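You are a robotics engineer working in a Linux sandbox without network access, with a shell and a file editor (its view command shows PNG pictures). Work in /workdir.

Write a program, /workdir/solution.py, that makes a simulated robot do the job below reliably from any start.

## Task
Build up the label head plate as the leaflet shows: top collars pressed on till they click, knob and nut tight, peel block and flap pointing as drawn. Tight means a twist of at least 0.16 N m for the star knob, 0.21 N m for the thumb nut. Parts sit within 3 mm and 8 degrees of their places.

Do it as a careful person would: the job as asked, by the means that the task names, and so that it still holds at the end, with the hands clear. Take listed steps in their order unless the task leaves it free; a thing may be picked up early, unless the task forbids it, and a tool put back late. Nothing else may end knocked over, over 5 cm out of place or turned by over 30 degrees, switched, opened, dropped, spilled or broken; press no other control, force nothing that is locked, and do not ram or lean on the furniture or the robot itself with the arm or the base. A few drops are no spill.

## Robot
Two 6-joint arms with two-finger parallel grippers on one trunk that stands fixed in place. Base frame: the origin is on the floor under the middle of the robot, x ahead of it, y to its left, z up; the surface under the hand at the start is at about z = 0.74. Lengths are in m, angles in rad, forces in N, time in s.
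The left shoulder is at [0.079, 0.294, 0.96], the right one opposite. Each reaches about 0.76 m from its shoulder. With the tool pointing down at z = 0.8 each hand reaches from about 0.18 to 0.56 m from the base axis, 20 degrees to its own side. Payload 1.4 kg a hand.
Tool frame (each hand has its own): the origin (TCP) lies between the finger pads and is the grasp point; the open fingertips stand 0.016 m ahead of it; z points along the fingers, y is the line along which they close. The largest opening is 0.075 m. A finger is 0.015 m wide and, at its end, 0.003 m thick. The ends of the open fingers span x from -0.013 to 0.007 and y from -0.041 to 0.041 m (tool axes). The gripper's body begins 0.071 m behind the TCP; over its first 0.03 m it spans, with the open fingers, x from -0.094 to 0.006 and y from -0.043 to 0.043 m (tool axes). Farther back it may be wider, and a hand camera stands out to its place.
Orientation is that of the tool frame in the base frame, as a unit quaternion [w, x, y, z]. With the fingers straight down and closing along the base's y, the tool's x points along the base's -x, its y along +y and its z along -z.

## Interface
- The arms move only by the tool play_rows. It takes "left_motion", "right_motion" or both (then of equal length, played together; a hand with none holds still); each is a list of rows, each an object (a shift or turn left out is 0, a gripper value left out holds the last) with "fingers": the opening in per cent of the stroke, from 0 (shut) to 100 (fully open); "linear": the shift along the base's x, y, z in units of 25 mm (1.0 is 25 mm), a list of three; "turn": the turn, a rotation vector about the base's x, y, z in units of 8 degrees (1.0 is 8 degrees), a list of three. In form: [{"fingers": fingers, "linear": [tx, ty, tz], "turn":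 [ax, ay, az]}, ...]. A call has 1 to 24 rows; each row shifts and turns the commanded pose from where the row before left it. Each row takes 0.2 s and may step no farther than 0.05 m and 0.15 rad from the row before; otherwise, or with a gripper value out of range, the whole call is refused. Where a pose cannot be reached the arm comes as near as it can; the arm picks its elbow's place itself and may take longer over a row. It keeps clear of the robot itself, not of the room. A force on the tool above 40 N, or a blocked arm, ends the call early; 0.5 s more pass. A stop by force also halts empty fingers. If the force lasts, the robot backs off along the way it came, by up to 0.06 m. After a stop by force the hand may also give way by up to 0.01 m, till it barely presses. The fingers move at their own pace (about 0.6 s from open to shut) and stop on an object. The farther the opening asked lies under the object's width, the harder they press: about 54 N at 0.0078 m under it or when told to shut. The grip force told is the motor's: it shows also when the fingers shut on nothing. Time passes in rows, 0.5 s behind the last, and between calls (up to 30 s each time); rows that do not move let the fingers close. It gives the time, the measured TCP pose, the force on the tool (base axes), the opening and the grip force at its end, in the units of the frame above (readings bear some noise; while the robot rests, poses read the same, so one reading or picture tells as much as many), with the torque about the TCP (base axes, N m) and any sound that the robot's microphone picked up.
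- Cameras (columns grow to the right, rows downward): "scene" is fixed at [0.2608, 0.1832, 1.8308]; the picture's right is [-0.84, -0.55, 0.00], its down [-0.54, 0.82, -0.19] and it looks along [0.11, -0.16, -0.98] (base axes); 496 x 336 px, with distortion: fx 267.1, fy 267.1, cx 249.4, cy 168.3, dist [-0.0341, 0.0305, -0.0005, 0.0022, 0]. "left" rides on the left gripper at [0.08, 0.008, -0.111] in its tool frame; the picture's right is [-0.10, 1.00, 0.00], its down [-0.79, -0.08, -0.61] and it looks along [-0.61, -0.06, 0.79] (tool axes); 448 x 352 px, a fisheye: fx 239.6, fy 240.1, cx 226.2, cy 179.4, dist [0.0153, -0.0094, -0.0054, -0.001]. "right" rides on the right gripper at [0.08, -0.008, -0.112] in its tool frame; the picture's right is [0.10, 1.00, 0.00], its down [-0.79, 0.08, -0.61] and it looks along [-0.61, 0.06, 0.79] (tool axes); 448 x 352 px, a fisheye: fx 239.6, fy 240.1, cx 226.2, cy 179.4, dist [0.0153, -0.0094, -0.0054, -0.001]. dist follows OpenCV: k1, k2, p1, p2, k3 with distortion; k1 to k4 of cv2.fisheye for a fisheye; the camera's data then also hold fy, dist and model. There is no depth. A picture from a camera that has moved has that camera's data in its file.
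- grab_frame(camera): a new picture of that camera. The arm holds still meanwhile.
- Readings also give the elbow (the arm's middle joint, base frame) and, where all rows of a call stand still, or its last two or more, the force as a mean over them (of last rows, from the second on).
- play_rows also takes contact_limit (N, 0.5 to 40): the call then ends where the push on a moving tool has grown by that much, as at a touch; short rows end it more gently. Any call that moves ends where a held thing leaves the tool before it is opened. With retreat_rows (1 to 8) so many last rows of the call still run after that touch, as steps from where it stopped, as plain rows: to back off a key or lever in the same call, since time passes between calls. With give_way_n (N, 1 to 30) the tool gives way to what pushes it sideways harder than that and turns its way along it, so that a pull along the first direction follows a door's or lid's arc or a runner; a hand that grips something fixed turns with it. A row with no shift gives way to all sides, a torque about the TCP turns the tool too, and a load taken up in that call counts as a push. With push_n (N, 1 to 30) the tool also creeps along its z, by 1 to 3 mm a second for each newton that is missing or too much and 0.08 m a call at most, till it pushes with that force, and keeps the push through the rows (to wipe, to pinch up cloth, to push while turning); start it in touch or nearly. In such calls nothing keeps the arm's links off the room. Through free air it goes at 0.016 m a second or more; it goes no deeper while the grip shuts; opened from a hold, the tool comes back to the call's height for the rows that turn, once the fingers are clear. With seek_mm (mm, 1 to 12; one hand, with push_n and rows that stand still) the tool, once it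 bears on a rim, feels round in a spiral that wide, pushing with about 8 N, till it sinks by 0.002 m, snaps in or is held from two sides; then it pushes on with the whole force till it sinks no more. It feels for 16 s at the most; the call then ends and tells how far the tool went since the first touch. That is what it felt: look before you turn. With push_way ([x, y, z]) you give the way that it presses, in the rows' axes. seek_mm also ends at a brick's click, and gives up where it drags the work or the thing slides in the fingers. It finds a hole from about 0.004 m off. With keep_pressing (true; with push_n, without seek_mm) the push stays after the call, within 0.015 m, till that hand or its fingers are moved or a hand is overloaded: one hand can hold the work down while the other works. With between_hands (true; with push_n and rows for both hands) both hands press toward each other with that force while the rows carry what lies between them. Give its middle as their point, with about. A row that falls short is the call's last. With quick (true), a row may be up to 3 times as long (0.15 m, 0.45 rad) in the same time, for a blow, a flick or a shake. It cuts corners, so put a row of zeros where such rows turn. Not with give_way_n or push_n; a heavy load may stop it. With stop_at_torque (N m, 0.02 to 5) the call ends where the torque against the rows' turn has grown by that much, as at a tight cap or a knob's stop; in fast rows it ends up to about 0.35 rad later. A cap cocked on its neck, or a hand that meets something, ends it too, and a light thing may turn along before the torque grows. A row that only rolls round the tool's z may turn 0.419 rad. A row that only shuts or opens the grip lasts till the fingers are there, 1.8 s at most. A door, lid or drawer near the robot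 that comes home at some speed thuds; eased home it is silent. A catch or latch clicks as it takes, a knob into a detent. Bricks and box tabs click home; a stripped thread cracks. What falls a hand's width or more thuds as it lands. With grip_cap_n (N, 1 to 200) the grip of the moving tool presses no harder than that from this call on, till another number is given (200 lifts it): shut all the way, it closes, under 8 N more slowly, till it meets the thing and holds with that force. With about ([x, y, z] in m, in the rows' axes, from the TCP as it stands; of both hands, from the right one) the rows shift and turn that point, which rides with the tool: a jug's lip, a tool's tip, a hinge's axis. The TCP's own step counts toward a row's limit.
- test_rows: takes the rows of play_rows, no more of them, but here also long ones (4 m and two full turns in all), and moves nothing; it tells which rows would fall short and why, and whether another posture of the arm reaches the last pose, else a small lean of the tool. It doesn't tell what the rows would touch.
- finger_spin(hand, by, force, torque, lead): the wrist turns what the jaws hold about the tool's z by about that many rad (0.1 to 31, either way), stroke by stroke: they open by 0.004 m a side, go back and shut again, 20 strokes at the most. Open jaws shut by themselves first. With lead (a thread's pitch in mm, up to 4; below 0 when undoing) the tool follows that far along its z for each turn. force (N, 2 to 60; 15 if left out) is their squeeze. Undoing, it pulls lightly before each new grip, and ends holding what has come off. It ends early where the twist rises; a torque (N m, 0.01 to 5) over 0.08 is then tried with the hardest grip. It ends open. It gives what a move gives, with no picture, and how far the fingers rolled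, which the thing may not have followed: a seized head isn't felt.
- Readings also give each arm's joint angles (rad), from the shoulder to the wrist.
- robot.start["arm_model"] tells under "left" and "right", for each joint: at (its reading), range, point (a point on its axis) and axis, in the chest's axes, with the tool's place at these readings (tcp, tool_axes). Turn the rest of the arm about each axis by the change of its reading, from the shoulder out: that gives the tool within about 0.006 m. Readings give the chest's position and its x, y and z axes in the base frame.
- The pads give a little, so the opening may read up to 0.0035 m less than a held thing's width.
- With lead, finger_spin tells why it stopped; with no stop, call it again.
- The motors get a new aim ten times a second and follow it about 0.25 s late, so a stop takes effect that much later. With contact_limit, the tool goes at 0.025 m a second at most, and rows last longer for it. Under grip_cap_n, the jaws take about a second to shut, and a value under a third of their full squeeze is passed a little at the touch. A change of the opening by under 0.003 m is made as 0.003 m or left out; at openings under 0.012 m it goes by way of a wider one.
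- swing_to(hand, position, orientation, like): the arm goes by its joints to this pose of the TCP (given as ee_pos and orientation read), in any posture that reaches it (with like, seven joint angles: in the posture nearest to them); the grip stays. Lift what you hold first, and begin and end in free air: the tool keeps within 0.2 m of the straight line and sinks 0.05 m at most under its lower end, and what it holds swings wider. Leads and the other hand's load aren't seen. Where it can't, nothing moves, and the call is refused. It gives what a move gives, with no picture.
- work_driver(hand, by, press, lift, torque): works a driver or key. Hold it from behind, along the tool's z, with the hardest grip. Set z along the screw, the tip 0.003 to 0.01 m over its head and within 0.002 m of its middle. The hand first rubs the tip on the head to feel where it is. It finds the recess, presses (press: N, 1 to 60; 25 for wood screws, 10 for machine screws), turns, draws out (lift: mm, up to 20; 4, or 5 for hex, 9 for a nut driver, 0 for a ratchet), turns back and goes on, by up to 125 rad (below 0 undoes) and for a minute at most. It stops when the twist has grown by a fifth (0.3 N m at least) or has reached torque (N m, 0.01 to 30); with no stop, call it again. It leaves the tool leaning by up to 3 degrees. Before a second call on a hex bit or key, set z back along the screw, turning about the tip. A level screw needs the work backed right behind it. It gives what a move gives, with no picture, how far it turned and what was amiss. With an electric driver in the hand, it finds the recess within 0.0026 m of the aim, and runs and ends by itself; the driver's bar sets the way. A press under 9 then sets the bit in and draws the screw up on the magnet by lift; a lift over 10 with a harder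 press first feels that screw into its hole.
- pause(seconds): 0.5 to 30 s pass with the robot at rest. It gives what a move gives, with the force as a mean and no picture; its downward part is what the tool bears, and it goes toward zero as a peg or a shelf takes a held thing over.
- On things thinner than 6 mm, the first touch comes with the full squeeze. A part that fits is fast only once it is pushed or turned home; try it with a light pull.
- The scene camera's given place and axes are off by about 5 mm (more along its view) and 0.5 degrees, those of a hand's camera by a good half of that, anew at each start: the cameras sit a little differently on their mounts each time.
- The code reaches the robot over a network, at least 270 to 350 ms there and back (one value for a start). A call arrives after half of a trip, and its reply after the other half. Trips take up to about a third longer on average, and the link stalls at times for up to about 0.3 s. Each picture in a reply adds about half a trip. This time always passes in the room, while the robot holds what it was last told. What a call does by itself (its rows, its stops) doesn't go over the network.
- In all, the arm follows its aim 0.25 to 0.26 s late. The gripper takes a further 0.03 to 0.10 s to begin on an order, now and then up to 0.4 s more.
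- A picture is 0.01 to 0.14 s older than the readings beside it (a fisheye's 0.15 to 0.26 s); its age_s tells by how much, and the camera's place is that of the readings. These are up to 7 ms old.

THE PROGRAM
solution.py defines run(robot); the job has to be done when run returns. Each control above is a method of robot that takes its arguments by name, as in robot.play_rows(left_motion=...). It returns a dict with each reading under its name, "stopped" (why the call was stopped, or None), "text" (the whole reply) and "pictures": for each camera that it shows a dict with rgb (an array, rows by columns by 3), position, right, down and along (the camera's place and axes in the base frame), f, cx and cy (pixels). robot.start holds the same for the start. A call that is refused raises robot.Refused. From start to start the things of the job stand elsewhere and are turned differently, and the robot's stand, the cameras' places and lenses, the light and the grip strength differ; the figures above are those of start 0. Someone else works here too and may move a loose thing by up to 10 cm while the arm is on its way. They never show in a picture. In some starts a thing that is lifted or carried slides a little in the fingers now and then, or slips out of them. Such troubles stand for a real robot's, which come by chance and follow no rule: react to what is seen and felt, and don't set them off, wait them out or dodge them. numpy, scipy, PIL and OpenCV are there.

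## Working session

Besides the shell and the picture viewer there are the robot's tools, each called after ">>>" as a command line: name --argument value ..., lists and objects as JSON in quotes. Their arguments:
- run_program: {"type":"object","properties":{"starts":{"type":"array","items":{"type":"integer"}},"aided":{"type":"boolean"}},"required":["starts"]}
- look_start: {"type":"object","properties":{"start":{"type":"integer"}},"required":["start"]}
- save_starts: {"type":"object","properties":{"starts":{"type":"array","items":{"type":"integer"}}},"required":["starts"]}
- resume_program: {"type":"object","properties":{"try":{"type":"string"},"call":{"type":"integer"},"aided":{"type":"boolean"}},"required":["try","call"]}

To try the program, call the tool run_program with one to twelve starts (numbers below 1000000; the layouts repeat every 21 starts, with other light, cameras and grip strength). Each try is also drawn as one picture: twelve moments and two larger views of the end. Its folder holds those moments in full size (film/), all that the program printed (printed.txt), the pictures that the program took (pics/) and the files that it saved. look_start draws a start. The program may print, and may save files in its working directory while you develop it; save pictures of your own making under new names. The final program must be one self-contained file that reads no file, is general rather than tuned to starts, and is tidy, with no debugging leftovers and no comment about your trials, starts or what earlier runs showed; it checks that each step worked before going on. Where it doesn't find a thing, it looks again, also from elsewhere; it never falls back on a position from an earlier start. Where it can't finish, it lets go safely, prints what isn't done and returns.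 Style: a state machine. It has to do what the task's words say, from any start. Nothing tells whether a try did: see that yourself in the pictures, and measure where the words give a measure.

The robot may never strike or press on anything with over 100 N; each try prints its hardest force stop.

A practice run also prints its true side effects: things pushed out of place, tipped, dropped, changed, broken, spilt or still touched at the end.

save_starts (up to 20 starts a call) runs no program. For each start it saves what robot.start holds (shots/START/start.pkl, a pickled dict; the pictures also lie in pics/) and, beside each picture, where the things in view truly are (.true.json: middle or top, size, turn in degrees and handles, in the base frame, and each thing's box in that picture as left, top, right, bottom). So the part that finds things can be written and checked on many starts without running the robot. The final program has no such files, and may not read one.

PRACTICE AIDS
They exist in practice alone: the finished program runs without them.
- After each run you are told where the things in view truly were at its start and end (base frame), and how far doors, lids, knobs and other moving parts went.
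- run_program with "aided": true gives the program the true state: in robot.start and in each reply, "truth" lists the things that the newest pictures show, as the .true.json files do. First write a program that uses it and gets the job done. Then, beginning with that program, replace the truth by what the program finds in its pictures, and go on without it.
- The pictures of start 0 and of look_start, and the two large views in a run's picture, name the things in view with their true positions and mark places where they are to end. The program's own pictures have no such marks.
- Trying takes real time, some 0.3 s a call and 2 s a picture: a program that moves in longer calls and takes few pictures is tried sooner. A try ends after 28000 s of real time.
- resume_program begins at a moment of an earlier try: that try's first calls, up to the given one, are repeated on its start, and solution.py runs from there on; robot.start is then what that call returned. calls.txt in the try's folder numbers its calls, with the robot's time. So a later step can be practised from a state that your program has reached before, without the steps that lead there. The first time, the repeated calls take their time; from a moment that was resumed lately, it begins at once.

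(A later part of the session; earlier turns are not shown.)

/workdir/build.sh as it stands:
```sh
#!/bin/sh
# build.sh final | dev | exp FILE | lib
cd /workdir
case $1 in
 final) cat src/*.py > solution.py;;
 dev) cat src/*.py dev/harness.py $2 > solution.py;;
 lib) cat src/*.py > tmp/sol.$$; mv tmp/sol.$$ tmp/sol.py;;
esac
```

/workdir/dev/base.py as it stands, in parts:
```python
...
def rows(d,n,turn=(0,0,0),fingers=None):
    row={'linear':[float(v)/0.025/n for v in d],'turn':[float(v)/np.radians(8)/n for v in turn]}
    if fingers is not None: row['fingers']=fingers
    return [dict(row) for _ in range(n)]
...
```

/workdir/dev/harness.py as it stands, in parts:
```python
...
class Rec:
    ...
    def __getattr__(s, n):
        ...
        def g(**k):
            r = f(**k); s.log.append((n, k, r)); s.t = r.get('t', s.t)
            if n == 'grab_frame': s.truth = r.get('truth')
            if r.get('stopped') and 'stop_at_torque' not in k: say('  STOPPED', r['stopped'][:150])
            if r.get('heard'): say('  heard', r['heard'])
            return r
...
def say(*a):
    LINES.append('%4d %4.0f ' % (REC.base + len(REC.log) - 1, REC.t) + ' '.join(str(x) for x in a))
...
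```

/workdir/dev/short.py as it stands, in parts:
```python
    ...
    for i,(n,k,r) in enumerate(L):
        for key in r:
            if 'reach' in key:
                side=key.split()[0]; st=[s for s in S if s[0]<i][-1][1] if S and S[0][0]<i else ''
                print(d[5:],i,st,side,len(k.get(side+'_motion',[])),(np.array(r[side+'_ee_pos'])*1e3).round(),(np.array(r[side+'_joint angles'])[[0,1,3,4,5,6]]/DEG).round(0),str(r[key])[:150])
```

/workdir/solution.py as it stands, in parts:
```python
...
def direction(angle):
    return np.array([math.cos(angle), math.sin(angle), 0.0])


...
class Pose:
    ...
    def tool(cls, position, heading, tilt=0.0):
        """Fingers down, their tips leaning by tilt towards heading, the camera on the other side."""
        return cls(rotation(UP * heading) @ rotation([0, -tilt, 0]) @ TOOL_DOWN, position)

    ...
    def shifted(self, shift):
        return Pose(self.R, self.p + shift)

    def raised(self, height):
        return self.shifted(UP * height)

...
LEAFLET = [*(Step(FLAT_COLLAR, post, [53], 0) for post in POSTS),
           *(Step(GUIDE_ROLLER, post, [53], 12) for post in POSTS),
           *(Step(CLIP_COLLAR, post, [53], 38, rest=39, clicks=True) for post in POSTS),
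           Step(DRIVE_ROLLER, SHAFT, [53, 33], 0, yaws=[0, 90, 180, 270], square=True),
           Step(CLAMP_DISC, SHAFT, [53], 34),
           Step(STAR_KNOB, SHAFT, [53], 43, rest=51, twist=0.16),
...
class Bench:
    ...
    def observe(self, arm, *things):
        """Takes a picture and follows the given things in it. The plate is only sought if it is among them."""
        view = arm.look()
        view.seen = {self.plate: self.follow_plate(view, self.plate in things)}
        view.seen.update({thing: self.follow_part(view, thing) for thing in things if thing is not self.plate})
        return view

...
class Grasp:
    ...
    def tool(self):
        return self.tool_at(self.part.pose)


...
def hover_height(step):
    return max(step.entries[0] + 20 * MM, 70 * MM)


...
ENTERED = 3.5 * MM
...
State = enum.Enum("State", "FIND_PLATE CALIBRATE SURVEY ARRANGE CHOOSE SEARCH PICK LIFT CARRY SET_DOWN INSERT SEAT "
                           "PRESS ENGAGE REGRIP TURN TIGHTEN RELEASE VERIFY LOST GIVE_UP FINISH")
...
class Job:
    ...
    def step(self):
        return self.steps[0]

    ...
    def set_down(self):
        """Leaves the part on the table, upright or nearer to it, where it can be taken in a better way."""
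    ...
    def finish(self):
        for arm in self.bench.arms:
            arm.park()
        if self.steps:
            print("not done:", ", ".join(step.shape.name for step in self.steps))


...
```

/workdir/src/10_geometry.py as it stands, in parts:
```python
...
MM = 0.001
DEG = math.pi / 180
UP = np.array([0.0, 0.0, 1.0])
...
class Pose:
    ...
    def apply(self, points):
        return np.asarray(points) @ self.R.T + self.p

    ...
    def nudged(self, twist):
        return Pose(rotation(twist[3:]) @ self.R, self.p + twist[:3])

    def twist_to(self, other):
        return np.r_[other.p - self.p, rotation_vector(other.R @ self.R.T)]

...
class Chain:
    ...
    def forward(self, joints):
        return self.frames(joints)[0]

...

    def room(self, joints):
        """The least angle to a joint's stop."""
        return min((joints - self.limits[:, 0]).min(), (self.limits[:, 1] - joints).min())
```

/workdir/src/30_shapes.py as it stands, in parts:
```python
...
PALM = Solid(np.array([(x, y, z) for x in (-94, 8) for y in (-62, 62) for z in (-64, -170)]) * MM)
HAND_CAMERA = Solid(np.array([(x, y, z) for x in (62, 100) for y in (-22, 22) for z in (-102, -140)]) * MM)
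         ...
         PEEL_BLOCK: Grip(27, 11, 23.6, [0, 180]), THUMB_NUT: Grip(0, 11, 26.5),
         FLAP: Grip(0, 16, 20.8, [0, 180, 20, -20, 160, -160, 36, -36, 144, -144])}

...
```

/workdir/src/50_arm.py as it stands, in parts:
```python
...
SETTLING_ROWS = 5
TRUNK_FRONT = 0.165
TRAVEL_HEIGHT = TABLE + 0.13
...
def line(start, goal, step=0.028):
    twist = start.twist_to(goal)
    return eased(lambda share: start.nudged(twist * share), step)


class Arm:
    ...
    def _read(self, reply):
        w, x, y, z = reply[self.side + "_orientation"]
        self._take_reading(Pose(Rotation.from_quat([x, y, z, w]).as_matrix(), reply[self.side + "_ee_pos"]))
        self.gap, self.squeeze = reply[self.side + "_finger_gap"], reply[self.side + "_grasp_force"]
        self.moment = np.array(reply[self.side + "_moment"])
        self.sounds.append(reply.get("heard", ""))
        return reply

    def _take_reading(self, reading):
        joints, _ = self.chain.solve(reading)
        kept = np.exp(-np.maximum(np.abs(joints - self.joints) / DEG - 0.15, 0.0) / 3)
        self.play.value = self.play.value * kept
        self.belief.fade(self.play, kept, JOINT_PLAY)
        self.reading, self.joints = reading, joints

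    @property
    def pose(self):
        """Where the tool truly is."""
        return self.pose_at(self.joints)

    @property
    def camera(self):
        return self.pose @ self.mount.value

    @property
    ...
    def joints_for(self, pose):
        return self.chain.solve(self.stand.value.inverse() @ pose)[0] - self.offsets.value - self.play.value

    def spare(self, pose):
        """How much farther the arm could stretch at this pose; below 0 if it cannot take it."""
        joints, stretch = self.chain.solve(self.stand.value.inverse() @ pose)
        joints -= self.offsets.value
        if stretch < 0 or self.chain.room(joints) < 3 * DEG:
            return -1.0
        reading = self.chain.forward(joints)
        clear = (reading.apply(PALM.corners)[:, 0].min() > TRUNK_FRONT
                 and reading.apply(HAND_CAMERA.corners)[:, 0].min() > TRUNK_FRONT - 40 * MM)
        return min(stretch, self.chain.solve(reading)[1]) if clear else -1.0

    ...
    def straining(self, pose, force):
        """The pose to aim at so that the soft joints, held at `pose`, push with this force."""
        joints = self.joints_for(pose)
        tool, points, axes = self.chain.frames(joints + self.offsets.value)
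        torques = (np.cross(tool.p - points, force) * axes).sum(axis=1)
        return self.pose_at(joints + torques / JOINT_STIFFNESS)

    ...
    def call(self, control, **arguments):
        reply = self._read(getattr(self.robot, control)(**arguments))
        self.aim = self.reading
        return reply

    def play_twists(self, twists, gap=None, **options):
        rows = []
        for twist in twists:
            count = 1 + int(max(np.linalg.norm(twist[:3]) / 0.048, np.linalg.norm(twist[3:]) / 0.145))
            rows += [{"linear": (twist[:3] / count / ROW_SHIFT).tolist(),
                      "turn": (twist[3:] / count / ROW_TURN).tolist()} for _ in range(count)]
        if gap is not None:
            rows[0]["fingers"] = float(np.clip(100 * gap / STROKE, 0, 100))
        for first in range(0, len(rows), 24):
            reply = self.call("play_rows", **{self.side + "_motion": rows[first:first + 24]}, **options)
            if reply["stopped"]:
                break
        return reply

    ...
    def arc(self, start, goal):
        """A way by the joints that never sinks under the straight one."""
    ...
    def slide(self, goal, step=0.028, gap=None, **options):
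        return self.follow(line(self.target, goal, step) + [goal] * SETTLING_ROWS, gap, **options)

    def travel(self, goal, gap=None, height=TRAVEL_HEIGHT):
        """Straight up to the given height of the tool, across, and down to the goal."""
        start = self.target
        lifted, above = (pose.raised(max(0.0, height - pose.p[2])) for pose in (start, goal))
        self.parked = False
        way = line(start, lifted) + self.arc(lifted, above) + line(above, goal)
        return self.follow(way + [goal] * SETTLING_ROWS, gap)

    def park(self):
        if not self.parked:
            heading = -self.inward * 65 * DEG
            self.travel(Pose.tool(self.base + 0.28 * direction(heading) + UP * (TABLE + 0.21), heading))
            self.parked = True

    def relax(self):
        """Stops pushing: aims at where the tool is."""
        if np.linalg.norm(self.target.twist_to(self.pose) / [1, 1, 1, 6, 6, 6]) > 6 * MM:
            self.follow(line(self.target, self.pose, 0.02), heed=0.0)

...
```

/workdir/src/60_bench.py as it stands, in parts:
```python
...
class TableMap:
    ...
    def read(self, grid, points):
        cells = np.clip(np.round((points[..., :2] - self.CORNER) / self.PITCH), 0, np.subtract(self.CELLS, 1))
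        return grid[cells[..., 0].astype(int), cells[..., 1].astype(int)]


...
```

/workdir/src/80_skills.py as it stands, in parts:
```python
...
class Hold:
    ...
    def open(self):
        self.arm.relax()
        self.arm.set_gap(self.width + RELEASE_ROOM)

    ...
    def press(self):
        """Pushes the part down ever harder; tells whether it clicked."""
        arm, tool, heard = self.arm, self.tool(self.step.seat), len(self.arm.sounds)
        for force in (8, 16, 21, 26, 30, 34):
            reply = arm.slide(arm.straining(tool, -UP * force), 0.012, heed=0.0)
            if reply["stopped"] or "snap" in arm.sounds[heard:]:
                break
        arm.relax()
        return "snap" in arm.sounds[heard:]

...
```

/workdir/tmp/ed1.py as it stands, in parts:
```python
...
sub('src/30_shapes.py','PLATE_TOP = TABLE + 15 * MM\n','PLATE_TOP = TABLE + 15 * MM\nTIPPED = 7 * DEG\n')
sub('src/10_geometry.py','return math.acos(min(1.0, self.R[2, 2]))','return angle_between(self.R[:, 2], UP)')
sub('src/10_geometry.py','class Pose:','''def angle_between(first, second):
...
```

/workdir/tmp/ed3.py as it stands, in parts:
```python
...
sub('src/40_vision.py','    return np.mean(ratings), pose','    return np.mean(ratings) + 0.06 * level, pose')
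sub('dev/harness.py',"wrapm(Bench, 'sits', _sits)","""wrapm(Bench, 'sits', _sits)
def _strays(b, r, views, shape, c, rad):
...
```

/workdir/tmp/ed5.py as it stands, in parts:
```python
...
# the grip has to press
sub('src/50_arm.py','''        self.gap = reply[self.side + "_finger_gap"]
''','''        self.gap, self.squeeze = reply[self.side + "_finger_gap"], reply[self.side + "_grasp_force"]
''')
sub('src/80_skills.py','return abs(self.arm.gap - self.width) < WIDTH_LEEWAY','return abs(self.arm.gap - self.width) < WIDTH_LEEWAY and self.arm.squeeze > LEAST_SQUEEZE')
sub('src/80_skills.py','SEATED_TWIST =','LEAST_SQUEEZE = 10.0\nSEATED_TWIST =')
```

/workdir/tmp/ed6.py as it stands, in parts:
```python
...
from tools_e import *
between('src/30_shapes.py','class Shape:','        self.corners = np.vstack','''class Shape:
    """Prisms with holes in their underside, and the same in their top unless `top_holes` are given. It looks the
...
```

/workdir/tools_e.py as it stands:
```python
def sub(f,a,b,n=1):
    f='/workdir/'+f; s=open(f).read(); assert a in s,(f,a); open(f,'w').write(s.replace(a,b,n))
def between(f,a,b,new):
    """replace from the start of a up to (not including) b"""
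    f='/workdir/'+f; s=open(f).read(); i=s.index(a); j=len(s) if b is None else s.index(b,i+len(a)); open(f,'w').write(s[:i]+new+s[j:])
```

View /workdir/tmp/a.png

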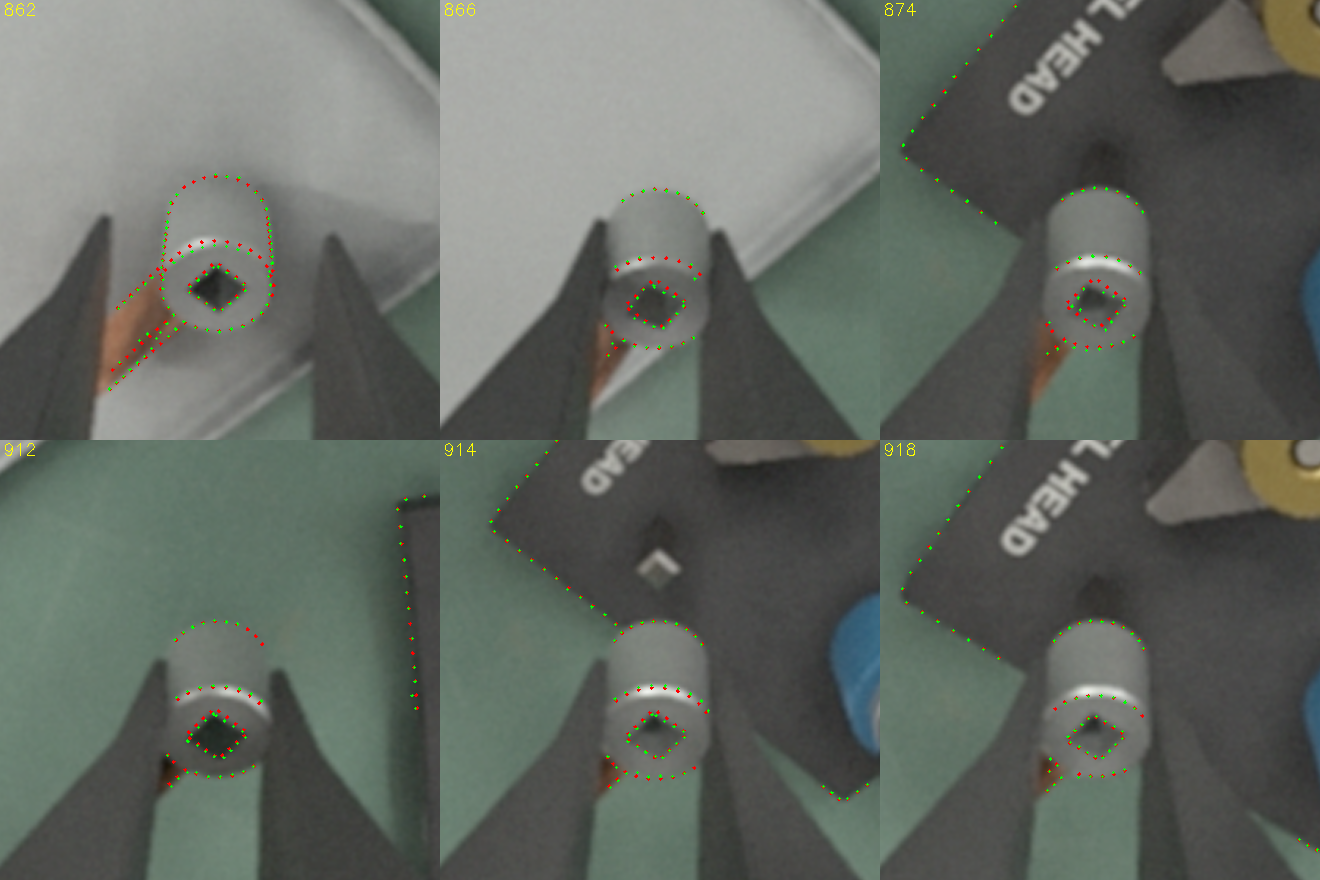

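```bash
cd /workdir && python - <<'EOF'
from tools_e import *
sub('src/30_shapes.py','[0, 180, 20, -20, 160, -160, 36, -36, 144, -144]','[0, 180, 12, -12, 160, -160, 144, -144]')
sub('src/50_arm.py','TRUNK_FRONT = 0.165','TRUNK_FRONT, TRUNK_LEDGE = 0.171, 0.91')
between('src/50_arm.py','        clear = (reading.apply(PALM','        return min(stretch','''        x, _, z = reading.apply(np.r_[PALM.corners, HAND_CAMERA.corners]).T
        clear = (x + np.clip(z - TRUNK_LEDGE, 0, 45 * MM)).min() > TRUNK_FRONT
''')
sub('src/50_arm.py','''        reply = self._read(getattr(self.robot, control)(**arguments))
        self.aim = self.reading
        return reply
''','''        """Tells whether the control ran to its end: nothing stopped it and no row fell short."""
        reply = self._read(getattr(self.robot, control)(**arguments))
        self.aim = self.reading
        return not reply["stopped"] and "out of reach" not in reply["text"]
''')
between('src/50_arm.py','        for first in range(0, len(rows), 24):','    @property\n    def target','''        return all(self.call("play_rows", **{self.side + "_motion": rows[first:first + 24]}, **options)
                   for first in range(0, len(rows), 24))

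    def follow(self, poses, gap=None, heed=0.6, **options):
        """One row to each of the true poses. The next move makes up for the share `heed` of the miss."""
        aims = [self.aim] + [self.chain.forward(self.chain.limited(self.joints_for(pose))) for pose in poses]
        done = self.play_twists([a.twist_to(b) for a, b in zip(aims, aims[1:])], gap, **options)
        if done:
            self.aim = aims[-1].nudged(aims[-1].twist_to(self.reading) * heed)
        return done

''')
sub('src/10_geometry.py','''    def room(self, joints):''','''    def limited(self, joints):
        return np.clip(joints, self.limits[:, 0] + 2.5 * DEG, self.limits[:, 1] - 2.5 * DEG)

    def room(self, joints):''')
sub('src/80_skills.py','''            reply = arm.slide(arm.straining(tool, -UP * force), 0.012, heed=0.0)
            if reply["stopped"] or "snap" in arm.sounds[heard:]:''','''            if not arm.slide(arm.straining(tool, -UP * force), 0.012, heed=0.0) or "snap" in arm.sounds[heard:]:''')
sub('dev/harness.py',"            if r.get('heard')","            for key in r:\n                if 'out of reach' in key: say('  STOPPED short', str(r[key])[:110])\n            if r.get('heard')")
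EOF
grep -n "reply\[" src/*.py
cat > dev/t_body3.py <<'EOF'
__name__='x'; exec(open('dev/t_body.py').read())
for ledge in (.89,.91,.93):
    m=[]
    for s,t in B:
        x,_,z=t.apply(np.r_[PALM.corners,HAND_CAMERA.corners]).T; m.append((TRUNK_FRONT-(x+np.clip(z-ledge,0,.045)).min())*1e3)
    print(ledge,np.percentile(m,[0,1,5,50]))
EOF
python dev/t_body3.py
```

```text
src/50_arm.py:53:        w, x, y, z = reply[self.side + "_orientation"]
src/50_arm.py:54:        self._take_reading(Pose(Rotation.from_quat([x, y, z, w]).as_matrix(), reply[self.side + "_ee_pos"]))
src/50_arm.py:55:        self.gap, self.squeeze = reply[self.side + "_finger_gap"], reply[self.side + "_grasp_force"]
src/50_arm.py:56:        self.moment = np.array(reply[self.side + "_moment"])
src/50_arm.py:127:        return not reply["stopped"] and "out of reach" not in reply["text"]
Counter({"the arm would meet the robot's body": 771, 'free': 73, 'the arm would meet the other arm': 55, 'early': 46, 'joint 6 at its end (1 is at the shoulder)': 1}) 771 83
0.89 [-35.1  -18.04  -6.56  18.91]
0.91 [-24.46  -3.58   4.18  24.32]
0.93 [-21.59  -0.45   5.36  31.94]
```

```bash
cd /workdir && python - <<'EOF'
from tools_e import *
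sub('src/50_arm.py','TRUNK_FRONT, TRUNK_LEDGE = 0.171, 0.91','TRUNK_FRONT = 0.17')
between('src/50_arm.py','        x, _, z = reading.apply','        return min(stretch','''        clear = reading.apply(np.r_[PALM.corners, HAND_CAMERA.corners])[:, 0].min() > TRUNK_FRONT
''')
between('src/50_arm.py','    def travel(self','    def park(self','''    def travel(self, goal, gap=None):
        """Straight up, across, and down to the goal; after a stop once more, by way of a place farther out."""
        self.parked = False
        for detour in (0.0, 0.04):
            start = self.target
            lifted, above = (pose.raised(max(0.0, TRAVEL_HEIGHT - pose.p[2])) for pose in (start, goal))
            lifted = lifted.shifted([detour, 0, 0])
            if self.follow(line(start, lifted) + self.arc(lifted, above) + line(above, goal) + [goal] * SETTLING_ROWS, gap):
                break

''')
EOF
grep -n "travel(" src/*.py | grep -v "def "
cat > dev/e_seek.py <<'EOF'
def spiral(h, top, R, rate, depth, rows=22, peck=0.0):
    P = [h.tool(z) for z in np.linspace(top + 3 * MM, top - depth, 5)]
    rad = np.r_[np.linspace(0, R, rows), np.linspace(R, 0, rows)]
    for k, q in enumerate(rad):
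        turn = q / (35 * MM) * math.sin(0.86 * k) * h.step.square
        P.append(h.tool(top - depth + peck * (1, 1, -1, -1)[k % 4], turn).shifted(direction(rate * k) * q))
    P += [h.tool(z) for z in np.linspace(top - depth, top - 9 * MM, 4)]
    h.arm.follow(P + P[-1:] * SETTLING_ROWS, heed=0.0)
def builtin(h, top):
    h.arm.slide(h.tool(top + 1 * MM), 0.002, heed=0.0)
    h.arm.play_twists([np.zeros(6)] * 2, push_n=6, seek_mm=4, push_way=[0, 0, -1])
STRATS = dict(
    wriggle=lambda h, t: h.wriggle(t + 3 * MM, t - 8 * MM, 1.8 * MM, 1.5),
    fast=lambda h, t: spiral(h, t, 4.5 * MM, 1.26, 4 * MM),
    slow=lambda h, t: spiral(h, t, 5.5 * MM, 0.6, 4 * MM),
    peck=lambda h, t: spiral(h, t, 4.5 * MM, 0.6, 3 * MM, peck=5 * MM),
    builtin=builtin)
PLAN = [(12, 3), (14, 1), (9, 1)]
def main(r):
    job = Job(r); b = job.bench; st = State.FIND_PLATE
    while st is not State.CHOOSE: job.visits[st] += 1; st = getattr(job, st.name.lower())()
    rng = np.random.default_rng(int(abs(b.plate.pose.p[0]) * 1e5))
    for k, reps in PLAN:
        job.steps = [LEAFLET[k]]; job.hold = job.last_seen = None; job.visits.clear(); job.shunned = []; st = State.CHOOSE
        while st not in (State.INSERT, State.GIVE_UP) and job.visits[State.CHOOSE] < 5:
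            job.visits[st] += 1; st = getattr(job, st.name.lower())()
        if st is not State.INSERT: continue
        h = job.hold; top = h.step.entries[0]; tool = h.tool
        def look(): return b.observe(h.arm, b.plate)
        h.look = look
        for rep in range(reps):
            for off in (0, 1.5, 3):
                for name, f in STRATS.items():
                    if not h.firm: break
                    h.tool = tool; h.arm.slide(h.tool(top + 9 * MM), 0.006, heed=0.5); look()
                    d = direction(rng.uniform(0, 6.3)) * off * MM
                    h.tool = lambda z, turn=0.0: tool(z, turn).shifted(d)
                    h.arm.slide(h.tool(top + 5 * MM), 0.002, heed=0.5); t0 = r.t
                    if k == 9:
                        pass
                    f(h, top); h.tool = tool
                    say('TRY', h.step.shape.name[:4], name, off, int(h.height < top - ENTERED), '%.1f' % ((h.height - top) * 1e3), round(r.t - t0))
                    h.arm.relax(); h.arm.slide(h.arm.pose.raised(top + 12 * MM - h.height), 0.006, heed=0.0)
        del h.look, h.tool
        h.arm.slide(h.tool(hover_height(h.step)), 0.008); job.set_down()
    job.steps = []; job.finish()
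EOF
sed -i 's/PLAN = \[(12, 3), (14, 1), (9, 1)\]/PLAN = [(12, 3), (14, 2)]/' dev/e_seek.py; ./build.sh dev dev/e_seek.py; python -c "
import ast;ast.parse(open('solution.py').read())"
```

```text
src/50_arm.py:178:            self.travel(Pose.tool(self.base + 0.28 * direction(heading) + UP * (TABLE + 0.21), heading))
src/60_bench.py:89:        arm.travel(pose, None if any(part.parent is arm for part in self.parts) else STROKE)
src/80_skills.py:37:    arm.travel(tool_at(0).raised(APPROACH), POST_OPENING)
src/90_job.py:132:        arm.travel(grasp.tool.raised(APPROACH), grasp.opening)
src/90_job.py:179:        arm.travel(hold.tool(hover_height(step)))
src/90_job.py:189:        arm.travel(hold.tool_for(pose).raised(APPROACH))
src/90_job.py:325:        arm.travel(arm.pose.raised(max(0.0, TRAVEL_HEIGHT - arm.pose.p[2])), width + RELEASE_ROOM)
```

>>> run_program --starts '[14,12,6,3]' --aided true

```text
start 14: the program ran to its end; ended at 2286 s after 887 calls; force stops 0; side effects: none; picture: runs/033_start14/film.png
truly, at the start (base frame, m): label head plate middle [0.328, -0.18, 0.774], turned -148.0 degrees; flat collar middle [0.355, 0.23, 0.75], turned -109.0 degrees; guide roller middle [0.419, 0.207, 0.757], turned -109.0 degrees; flat collar middle [0.334, 0.167, 0.75], turned -109.0 degrees; guide roller middle [0.398, 0.145, 0.757], turned -109.0 degrees; flat collar middle [0.312, 0.105, 0.75], turned -109.0 degrees; guide roller middle [0.377, 0.083, 0.757], turned -109.0 degrees; drive roller middle [0.428, -0.425, 0.761], turned -121.0 degrees; clamp disc middle [0.394, -0.481, 0.748], turned -121.0 degrees; peel block middle [0.467, -0.49, 0.753], turned -121.0 degrees; wipe-down flap middle [0.529, -0.517, 0.757], turned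 -121.0 degrees; clip-on collar middle [0.484, 0.185, 0.753], turned -19.0 degrees; clip-on collar middle [0.462, 0.123, 0.753], turned -19.0 degrees; clip-on collar middle [0.441, 0.061, 0.753], turned -19.0 degrees; star knob middle [0.361, -0.534, 0.753], turned -31.0 degrees; thumb nut middle [0.472, -0.606, 0.752], turned -31.0 degrees
truly, at the end (base frame, m): label head plate middle [0.342, -0.132, 0.774], turned -89.0 degrees; flat collar middle [0.355, 0.23, 0.75], turned -109.0 degrees; guide roller middle [0.419, 0.208, 0.757], turned -109.0 degrees; flat collar middle [0.334, 0.167, 0.75], turned -109.0 degrees; flat collar middle [0.312, 0.105, 0.75], turned -109.0 degrees; guide roller middle [0.377, 0.083, 0.757], turned -109.0 degrees; drive roller middle [0.428, -0.425, 0.761], turned -121.0 degrees; clamp disc middle [0.394, -0.482, 0.748], turned -121.0 degrees; peel block middle [0.505, -0.203, 0.749], turned 179.0 degrees; wipe-down flap middle [0.256, -0.569, 0.753], turned 150.0 degrees; clip-on collar middle [0.462, 0.123, 0.753], turned -19.0 degrees; clip-on collar middle [0.441, 0.061, 0.753], turned -19.0 degrees; star knob middle [0.362, -0.535, 0.753], turned -31.0 degrees; thumb nut middle [0.472, -0.606, 0.752], turned -31.0 degrees; drive parts tray middle [0.452, -0.512, 0.746], turned -121.0 degrees
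calls 888 pics 292 t 2285.6 real 1930

start 12: the program ran to its end; ended at 2288 s after 782 calls; force stops 0; side effects: none; picture: runs/033_start12/film.png
truly, at the start (base frame, m): label head plate middle [0.363, -0.194, 0.774], turned -10.0 degrees; flat collar middle [0.375, 0.114, 0.75], turned -71.0 degrees; guide roller middle [0.439, 0.136, 0.757], turned -71.0 degrees; flat collar middle [0.396, 0.051, 0.75], turned -71.0 degrees; guide roller middle [0.461, 0.074, 0.757], turned -71.0 degrees; flat collar middle [0.418, -0.011, 0.75], turned -71.0 degrees; guide roller middle [0.482, 0.011, 0.757], turned -71.0 degrees; drive roller middle [0.279, -0.466, 0.761], turned -60.0 degrees; clamp disc middle [0.312, -0.523, 0.748], turned -60.0 degrees; peel block middle [0.355, -0.463, 0.753], turned -60.0 degrees; wipe-down flap middle [0.408, -0.422, 0.757], turned -60.0 degrees; clip-on collar middle [0.503, 0.158, 0.753], turned 19.0 degrees; clip-on collar middle [0.525, 0.096, 0.753], turned 19.0 degrees; clip-on collar middle [0.547, 0.034, 0.753], turned 19.0 degrees; star knob middle [0.343, -0.577, 0.753], turned 30.0 degrees; thumb nut middle [0.459, -0.514, 0.752], turned 30.0 degrees
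truly, at the end (base frame, m): label head plate middle [0.371, -0.158, 0.774], turned -42.0 degrees; flat collar middle [0.376, 0.115, 0.75], turned -71.0 degrees; guide roller middle [0.44, 0.138, 0.757], turned -71.0 degrees; flat collar middle [0.398, 0.053, 0.75], turned -71.0 degrees; guide roller middle [0.462, 0.076, 0.757], turned -71.0 degrees; flat collar middle [0.419, -0.009, 0.75], turned -71.0 degrees; guide roller middle [0.484, 0.013, 0.757], turned -71.0 degrees; drive roller middle [0.279, -0.466, 0.761], turned -60.0 degrees; clamp disc middle [0.312, -0.523, 0.748], turned -60.0 degrees; peel block middle [0.253, 0.052, 0.749], turned 60.0 degrees; wipe-down flap middle [0.479, -0.346, 0.753], turned -29.0 degrees; clip-on collar middle [0.504, 0.16, 0.753], turned 19.0 degrees; clip-on collar middle [0.526, 0.098, 0.753], turned 19.0 degrees; clip-on collar middle [0.548, 0.036, 0.753], turned 19.0 degrees; star knob middle [0.343, -0.577, 0.753], turned 30.0 degrees; thumb nut middle [0.459, -0.514, 0.752], turned 30.0 degrees
calls 783 pics 221 t 2287.8 real 2166

start 6: the program ran to its end; ended at 2223 s after 808 calls; force stops 0; side effects: none; picture: runs/033_start6/film.png
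truly, at the start (base frame, m): label head plate middle [0.525, 0.066, 0.774], turned -90.0 degrees; flat collar middle [0.495, 0.459, 0.75], turned -95.0 degrees; guide roller middle [0.563, 0.453, 0.757], turned -95.0 degrees; flat collar middle [0.489, 0.394, 0.75], turned -95.0 degrees; guide roller middle [0.557, 0.387, 0.757], turned -95.0 degrees; flat collar middle [0.483, 0.328, 0.75], turned -95.0 degrees; guide roller middle [0.551, 0.322, 0.757], turned -95.0 degrees; drive roller middle [0.486, -0.227, 0.761], turned -78.0 degrees; clamp disc middle [0.501, -0.291, 0.748], turned -78.0 degrees; peel block middle [0.56, -0.247, 0.753], turned -78.0 degrees; wipe-down flap middle [0.623, -0.224, 0.757], turned -78.0 degrees; clip-on collar middle [0.631, 0.447, 0.753], turned -5.0 degrees; clip-on collar middle [0.625, 0.381, 0.753], turned -5.0 degrees; clip-on collar middle [0.619, 0.316, 0.753], turned -5.0 degrees; star knob middle [0.514, -0.352, 0.753], turned 12.0 degrees; thumb nut middle [0.644, -0.328, 0.752], turned 12.0 degrees
truly, at the end (base frame, m): label head plate middle [0.379, 0.041, 0.774], turned -107.0 degrees; flat collar middle [0.495, 0.459, 0.75], turned -95.0 degrees; guide roller middle [0.563, 0.453, 0.757], turned -95.0 degrees; flat collar middle [0.489, 0.394, 0.75], turned -95.0 degrees; guide roller middle [0.557, 0.387, 0.757], turned -95.0 degrees; flat collar middle [0.483, 0.328, 0.75], turned -95.0 degrees; guide roller middle [0.551, 0.322, 0.757], turned -95.0 degrees; drive roller middle [0.486, -0.227, 0.761], turned -78.0 degrees; clamp disc middle [0.5, -0.292, 0.748], turned -78.0 degrees; peel block middle [0.558, -0.248, 0.753], turned -78.0 degrees; wipe-down flap middle [0.371, -0.168, 0.753], turned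 -119.0 degrees; clip-on collar middle [0.631, 0.447, 0.753], turned -5.0 degrees; clip-on collar middle [0.625, 0.381, 0.753], turned -5.0 degrees; clip-on collar middle [0.619, 0.316, 0.753], turned -5.0 degrees; star knob middle [0.514, -0.352, 0.753], turned 12.0 degrees; thumb nut middle [0.643, -0.328, 0.752], turned 12.0 degrees
calls 809 pics 252 t 2222.5 real 1864

start 3: the program ran to its end; ended at 2181 s after 821 calls; force stops 0; side effects: none; picture: runs/033_start3/film.png
truly, at the start (base frame, m): label head plate middle [0.388, -0.161, 0.774], turned -6.0 degrees; flat collar middle [0.457, 0.153, 0.75], turned -80.0 degrees; guide roller middle [0.524, 0.165, 0.757], turned -80.0 degrees; flat collar middle [0.468, 0.088, 0.75], turned -80.0 degrees; guide roller middle [0.535, 0.1, 0.757], turned -80.0 degrees; flat collar middle [0.479, 0.023, 0.75], turned -80.0 degrees; guide roller middle [0.546, 0.035, 0.757], turned -80.0 degrees; drive roller middle [0.309, -0.345, 0.761], turned -90.0 degrees; clamp disc middle [0.308, -0.411, 0.748], turned -90.0 degrees; peel block middle [0.377, -0.381, 0.753], turned -90.0 degrees; wipe-down flap middle [0.443, -0.373, 0.757], turned -90.0 degrees; clip-on collar middle [0.591, 0.176, 0.753], turned 10.0 degrees; clip-on collar middle [0.602, 0.111, 0.753], turned 10.0 degrees; clip-on collar middle [0.613, 0.046, 0.753], turned 10.0 degrees; star knob middle [0.308, -0.473, 0.753], turned 0.0 degrees; thumb nut middle [0.44, -0.478, 0.752], turned 0.0 degrees
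truly, at the end (base frame, m): label head plate middle [0.366, -0.034, 0.774], turned -67.0 degrees; flat collar middle [0.463, 0.158, 0.75], turned -79.0 degrees; guide roller middle [0.53, 0.171, 0.757], turned -80.0 degrees; flat collar middle [0.475, 0.093, 0.75], turned -80.0 degrees; guide roller middle [0.542, 0.106, 0.757], turned -80.0 degrees; flat collar middle [0.487, 0.029, 0.75], turned -80.0 degrees; guide roller middle [0.554, 0.041, 0.757], turned -80.0 degrees; drive roller middle [0.309, -0.345, 0.761], turned -90.0 degrees; clamp disc middle [0.308, -0.411, 0.748], turned -90.0 degrees; peel block middle [0.509, -0.221, 0.749], turned -150.0 degrees; wipe-down flap middle [0.339, -0.592, 0.753], turned 179.0 degrees; clip-on collar middle [0.597, 0.183, 0.753], turned 10.0 degrees; clip-on collar middle [0.609, 0.118, 0.753], turned 10.0 degrees; clip-on collar middle [0.62, 0.053, 0.753], turned 10.0 degrees; star knob middle [0.308, -0.473, 0.753], turned 0.0 degrees; thumb nut middle [0.44, -0.478, 0.752], turned 0.0 degrees
calls 822 pics 263 t 2181.1 real 2015
```

```bash
cd /workdir; wc -l src/*.py; grep -h "TRY" runs/033_start*/trace.txt | head -150; cat dev/e_seek.py
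```

```text
    13 src/00_head.py
   181 src/10_geometry.py
   119 src/20_belief.py
   235 src/30_shapes.py
   363 src/40_vision.py
   187 src/50_arm.py
   253 src/60_bench.py
   270 src/70_plan.py
   185 src/80_skills.py
   345 src/90_job.py
  2151 total
 199  496 TRY peel wriggle 0 0 -1.6 7
 208  520 TRY peel fast 0 1 -8.5 14
 215  543 TRY peel slow 0 1 -8.2 15
 222  566 TRY peel peck 0 1 -9.8 14
 229  597 TRY peel builtin 0 1 -34.7 23
 236  614 TRY peel wriggle 1.5 1 -12.8 7
 243  637 TRY peel fast 1.5 0 -1.3 14
 251  661 TRY peel slow 1.5 1 -7.6 14
 258  684 TRY peel peck 1.5 1 -7.8 14
 264  716 TRY peel builtin 1.5 1 -35.0 23
 271  733 TRY peel wriggle 3 0 -1.5 7
 280  758 TRY peel fast 3 1 -7.9 14
 288  782 TRY peel slow 3 0 -1.1 14
 297  806 TRY peel peck 3 1 -6.5 14
 303  835 TRY peel builtin 3 0 -1.7 20
 309  850 TRY peel wriggle 0 0 -1.4 7
 318  875 TRY peel fast 0 1 -8.2 14
 326  898 TRY peel slow 0 1 -7.8 14
 334  922 TRY peel peck 0 1 -8.5 14
 341  954 TRY peel builtin 0 1 -34.8 23
 348  970 TRY peel wriggle 1.5 1 -9.3 7
 355  993 TRY peel fast 1.5 1 -8.3 14
 363 1016 TRY peel slow 1.5 1 -6.5 14
 371 1040 TRY peel peck 1.5 1 -6.2 14
 377 1069 TRY peel builtin 1.5 0 -2.2 20
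 384 1085 TRY peel wriggle 3 0 -1.4 7
 393 1110 TRY peel fast 3 0 -1.3 14
 402 1134 TRY peel slow 3 0 -1.7 14
 410 1159 TRY peel peck 3 0 -1.6 14
 418 1181 TRY peel builtin 3 1 -34.2 12
 425 1198 TRY peel wriggle 0 0 -1.7 7
 433 1222 TRY peel fast 0 1 -7.7 14
 440 1245 TRY peel slow 0 1 -7.9 14
 448 1268 TRY peel peck 0 1 -6.5 14
 455 1300 TRY peel builtin 0 1 -34.9 23
 462 1317 TRY peel wriggle 1.5 1 -9.6 7
 470 1340 TRY peel fast 1.5 1 -6.7 14
 478 1364 TRY peel slow 1.5 1 -8.5 14
 485 1387 TRY peel peck 1.5 1 -7.2 14
 492 1419 TRY peel builtin 1.5 1 -34.6 23
 499 1436 TRY peel wriggle 3 1 -11.1 7
 507 1459 TRY peel fast 3 0 -1.7 14
 516 1484 TRY peel slow 3 0 -1.8 14
 525 1509 TRY peel peck 3 0 -1.6 14
 533 1540 TRY peel builtin 3 0 -2.3 21
 562 1607 TRY flap wriggle 0 1 -14.7 7
 569 1630 TRY flap fast 0 1 -7.7 15
 576 1653 TRY flap slow 0 1 -6.2 14
 583 1675 TRY flap peck 0 0 -2.1 14
 591 1696 TRY flap builtin 0 1 -28.8 10
 598 1712 TRY flap wriggle 1.5 1 -9.3 7
 606 1736 TRY flap fast 1.5 1 -6.7 14
 613 1759 TRY flap slow 1.5 1 -4.7 14
 621 1782 TRY flap peck 1.5 0 -1.6 14
 629 1815 TRY flap builtin 1.5 1 -30.5 23
 635 1832 TRY flap wriggle 3 1 -13.1 7
 643 1855 TRY flap fast 3 0 -0.2 14
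 652 1880 TRY flap slow 3 1 -8.8 14
 659 1903 TRY flap peck 3 0 -1.7 14
 666 1933 TRY flap builtin 3 0 -0.7 21
 672 1948 TRY flap wriggle 0 1 -20.5 7
 681 1974 TRY flap fast 0 1 -5.1 14
 688 1996 TRY flap slow 0 1 -6.2 14
 695 2019 TRY flap peck 0 1 -6.3 14
 702 2038 TRY flap builtin 0 1 -29.3 10
 708 2054 TRY flap wriggle 1.5 1 -10.4 7
 715 2077 TRY flap fast 1.5 1 -10.8 14
 722 2100 TRY flap slow 1.5 1 -5.1 14
 729 2123 TRY flap peck 1.5 0 -1.8 14
 736 2140 TRY flap builtin 1.5 1 -29.3 8
 742 2156 TRY flap wriggle 3 0 -0.3 7
 750 2180 TRY flap fast 3 0 -0.4 14
 758 2204 TRY flap slow 3 1 -5.6 14
 766 2228 TRY flap peck 3 0 -1.9 14
 773 2261 TRY flap builtin 3 1 -30.4 23
 245  505 TRY peel wriggle 0 0 -0.4 7
 254  528 TRY peel fast 0 0 -0.4 14
 263  551 TRY peel slow 0 0 -0.2 14
 272  575 TRY peel peck 0 1 -7.5 14
 279  603 TRY peel builtin 0 0 -0.9 20
 286  618 TRY peel wriggle 1.5 0 -0.8 7
 295  642 TRY peel fast 1.5 1 -8.1 14
 303  664 TRY peel slow 1.5 0 -0.7 14
 312  688 TRY peel peck 1.5 0 -0.6 14
 320  720 TRY peel builtin 1.5 1 -33.8 23
 327  736 TRY peel wriggle 3 1 -10.6 7
 335  758 TRY peel fast 3 0 -1.6 14
 344  782 TRY peel slow 3 0 -1.2 14
 353  806 TRY peel peck 3 1 -7.0 14
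 360  834 TRY peel builtin 3 0 -1.1 20
 367  850 TRY peel wriggle 0 0 -1.9 7
 376  873 TRY peel fast 0 1 -7.9 14
 384  895 TRY peel slow 0 0 -1.3 14
 393  919 TRY peel peck 0 0 -1.6 14
 401  948 TRY peel builtin 0 0 -1.8 20
 408  963 TRY peel wriggle 1.5 0 -2.0 7
 417  987 TRY peel fast 1.5 0 -1.4 14
 426 1010 TRY peel slow 1.5 0 -1.4 14
 435 1034 TRY peel peck 1.5 1 -7.6 14
 442 1062 TRY peel builtin 1.5 0 -1.6 20
 449 1078 TRY peel wriggle 3 0 -1.5 7
 458 1101 TRY peel fast 3 0 -1.6 14
 467 1125 TRY peel slow 3 0 -1.5 14
 476 1148 TRY peel peck 3 0 -1.8 14
 484 1178 TRY peel builtin 3 0 -1.4 20
 491 1193 TRY peel wriggle 0 0 -1.9 7
 500 1217 TRY peel fast 0 0 -1.7 14
 509 1240 TRY peel slow 0 0 -1.7 14
 518 1264 TRY peel peck 0 0 -1.9 14
 526 1294 TRY peel builtin 0 0 -2.3 20
 533 1309 TRY peel wriggle 1.5 0 -2.1 7
 542 1333 TRY peel fast 1.5 0 -1.8 14
 551 1356 TRY peel slow 1.5 0 -1.6 14
 560 1379 TRY peel peck 1.5 0 -2.1 14
 568 1409 TRY peel builtin 1.5 0 -1.6 20
 575 1425 TRY peel wriggle 3 0 -2.5 7
 584 1448 TRY peel fast 3 1 -7.8 14
 592 1471 TRY peel slow 3 0 -1.6 14
 601 1494 TRY peel peck 3 0 -2.1 14
 609 1524 TRY peel builtin 3 0 -2.7 20
 641 1590 TRY flap wriggle 0 1 -9.6 7
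 649 1612 TRY flap fast 0 1 -8.9 14
 657 1634 TRY flap slow 0 1 -8.3 14
 665 1657 TRY flap peck 0 1 -8.3 14
 672 1683 TRY flap builtin 0 1 -29.0 18
 679 1699 TRY flap wriggle 1.5 0 0.0 7
 688 1722 TRY flap fast 1.5 0 0.1 14
 697 1746 TRY flap slow 1.5 0 0.0 14
 706 1769 TRY flap peck 1.5 0 -1.0 14
 714 1798 TRY flap builtin 1.5 1 -29.1 19
 721 1814 TRY flap wriggle 3 1 -9.2 7
 729 1837 TRY flap fast 3 0 -0.4 14
 738 1860 TRY flap slow 3 1 -7.4 14
 746 1883 TRY flap peck 3 1 -6.7 14
 753 1912 TRY flap builtin 3 0 -0.0 20
 760 1927 TRY flap wriggle 0 1 -12.0 7
 769 1951 TRY flap fast 0 1 -9.3 14
 777 1973 TRY flap slow 0 1 -8.1 14
 785 1996 TRY flap peck 0 0 -2.0 14
 793 2025 TRY flap builtin 0 0 -0.2 20
 800 2040 TRY flap wriggle 1.5 0 -0.2 7
 809 2064 TRY flap fast 1.5 0 -0.5 14
 818 2088 TRY flap slow 1.5 0 -0.3 14
 827 2111 TRY flap peck 1.5 0 -1.6 14
 835 2140 TRY flap builtin 1.5 0 -0.0 20
 842 2155 TRY flap wriggle 3 0 -0.3 7
 851 2179 TRY flap fast 3 0 -0.2 14
 860 2203 TRY flap slow 3 0 -0.2 14
 869 2226 TRY flap peck 3 0 -0.1 14
 877 2258 TRY flap builtin 3 1 -30.2 22
def spiral(h, top, R, rate, depth, rows=22, peck=0.0):
    P = [h.tool(z) for z in np.linspace(top + 3 * MM, top - depth, 5)]
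    rad = np.r_[np.linspace(0, R, rows), np.linspace(R, 0, rows)]
    for k, q in enumerate(rad):
        turn = q / (35 * MM) * math.sin(0.86 * k) * h.step.square
        P.append(h.tool(top - depth + peck * (1, 1, -1, -1)[k % 4], turn).shifted(direction(rate * k) * q))
    P += [h.tool(z) for z in np.linspace(top - depth, top - 9 * MM, 4)]
    h.arm.follow(P + P[-1:] * SETTLING_ROWS, heed=0.0)
def builtin(h, top):
    h.arm.slide(h.tool(top + 1 * MM), 0.002, heed=0.0)
    h.arm.play_twists([np.zeros(6)] * 2, push_n=6, seek_mm=4, push_way=[0, 0, -1])
STRATS = dict(
    wriggle=lambda h, t: h.wriggle(t + 3 * MM, t - 8 * MM, 1.8 * MM, 1.5),
    fast=lambda h, t: spiral(h, t, 4.5 * MM, 1.26, 4 * MM),
    slow=lambda h, t: spiral(h, t, 5.5 * MM, 0.6, 4 * MM),
    peck=lambda h, t: spiral(h, t, 4.5 * MM, 0.6, 3 * MM, peck=5 * MM),
    builtin=builtin)
PLAN = [(12, 3), (14, 2)]
def main(r):
    job = Job(r); b = job.bench; st = State.FIND_PLATE
    while st is not State.CHOOSE: job.visits[st] += 1; st = getattr(job, st.name.lower())()
    rng = np.random.default_rng(int(abs(b.plate.pose.p[0]) * 1e5))
    for k, reps in PLAN:
        job.steps = [LEAFLET[k]]; job.hold = job.last_seen = None; job.visits.clear(); job.shunned = []; st = State.CHOOSE
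        while st not in (State.INSERT, State.GIVE_UP) and job.visits[State.CHOOSE] < 5:
            job.visits[st] += 1; st = getattr(job, st.name.lower())()
        if st is not State.INSERT: continue
        h = job.hold; top = h.step.entries[0]; tool = h.tool
        def look(): return b.observe(h.arm, b.plate)
        h.look = look
        for rep in range(reps):
            for off in (0, 1.5, 3):
                for name, f in STRATS.items():
                    if not h.firm: break
                    h.tool = tool; h.arm.slide(h.tool(top + 9 * MM), 0.006, heed=0.5); look()
                    d = direction(rng.uniform(0, 6.3)) * off * MM
                    h.tool = lambda z, turn=0.0: tool(z, turn).shifted(d)
                    h.arm.slide(h.tool(top + 5 * MM), 0.002, heed=0.5); t0 = r.t
                    if k == 9:
                        pass
                    f(h, top); h.tool = tool
                    say('TRY', h.step.shape.name[:4], name, off, int(h.height < top - ENTERED), '%.1f' % ((h.height - top) * 1e3), round(r.t - t0))
                    h.arm.relax(); h.arm.slide(h.arm.pose.raised(top + 12 * MM - h.height), 0.006, heed=0.0)
        del h.look, h.tool
        h.arm.slide(h.tool(hover_height(h.step)), 0.008); job.set_down()
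    job.steps = []; job.finish()
```

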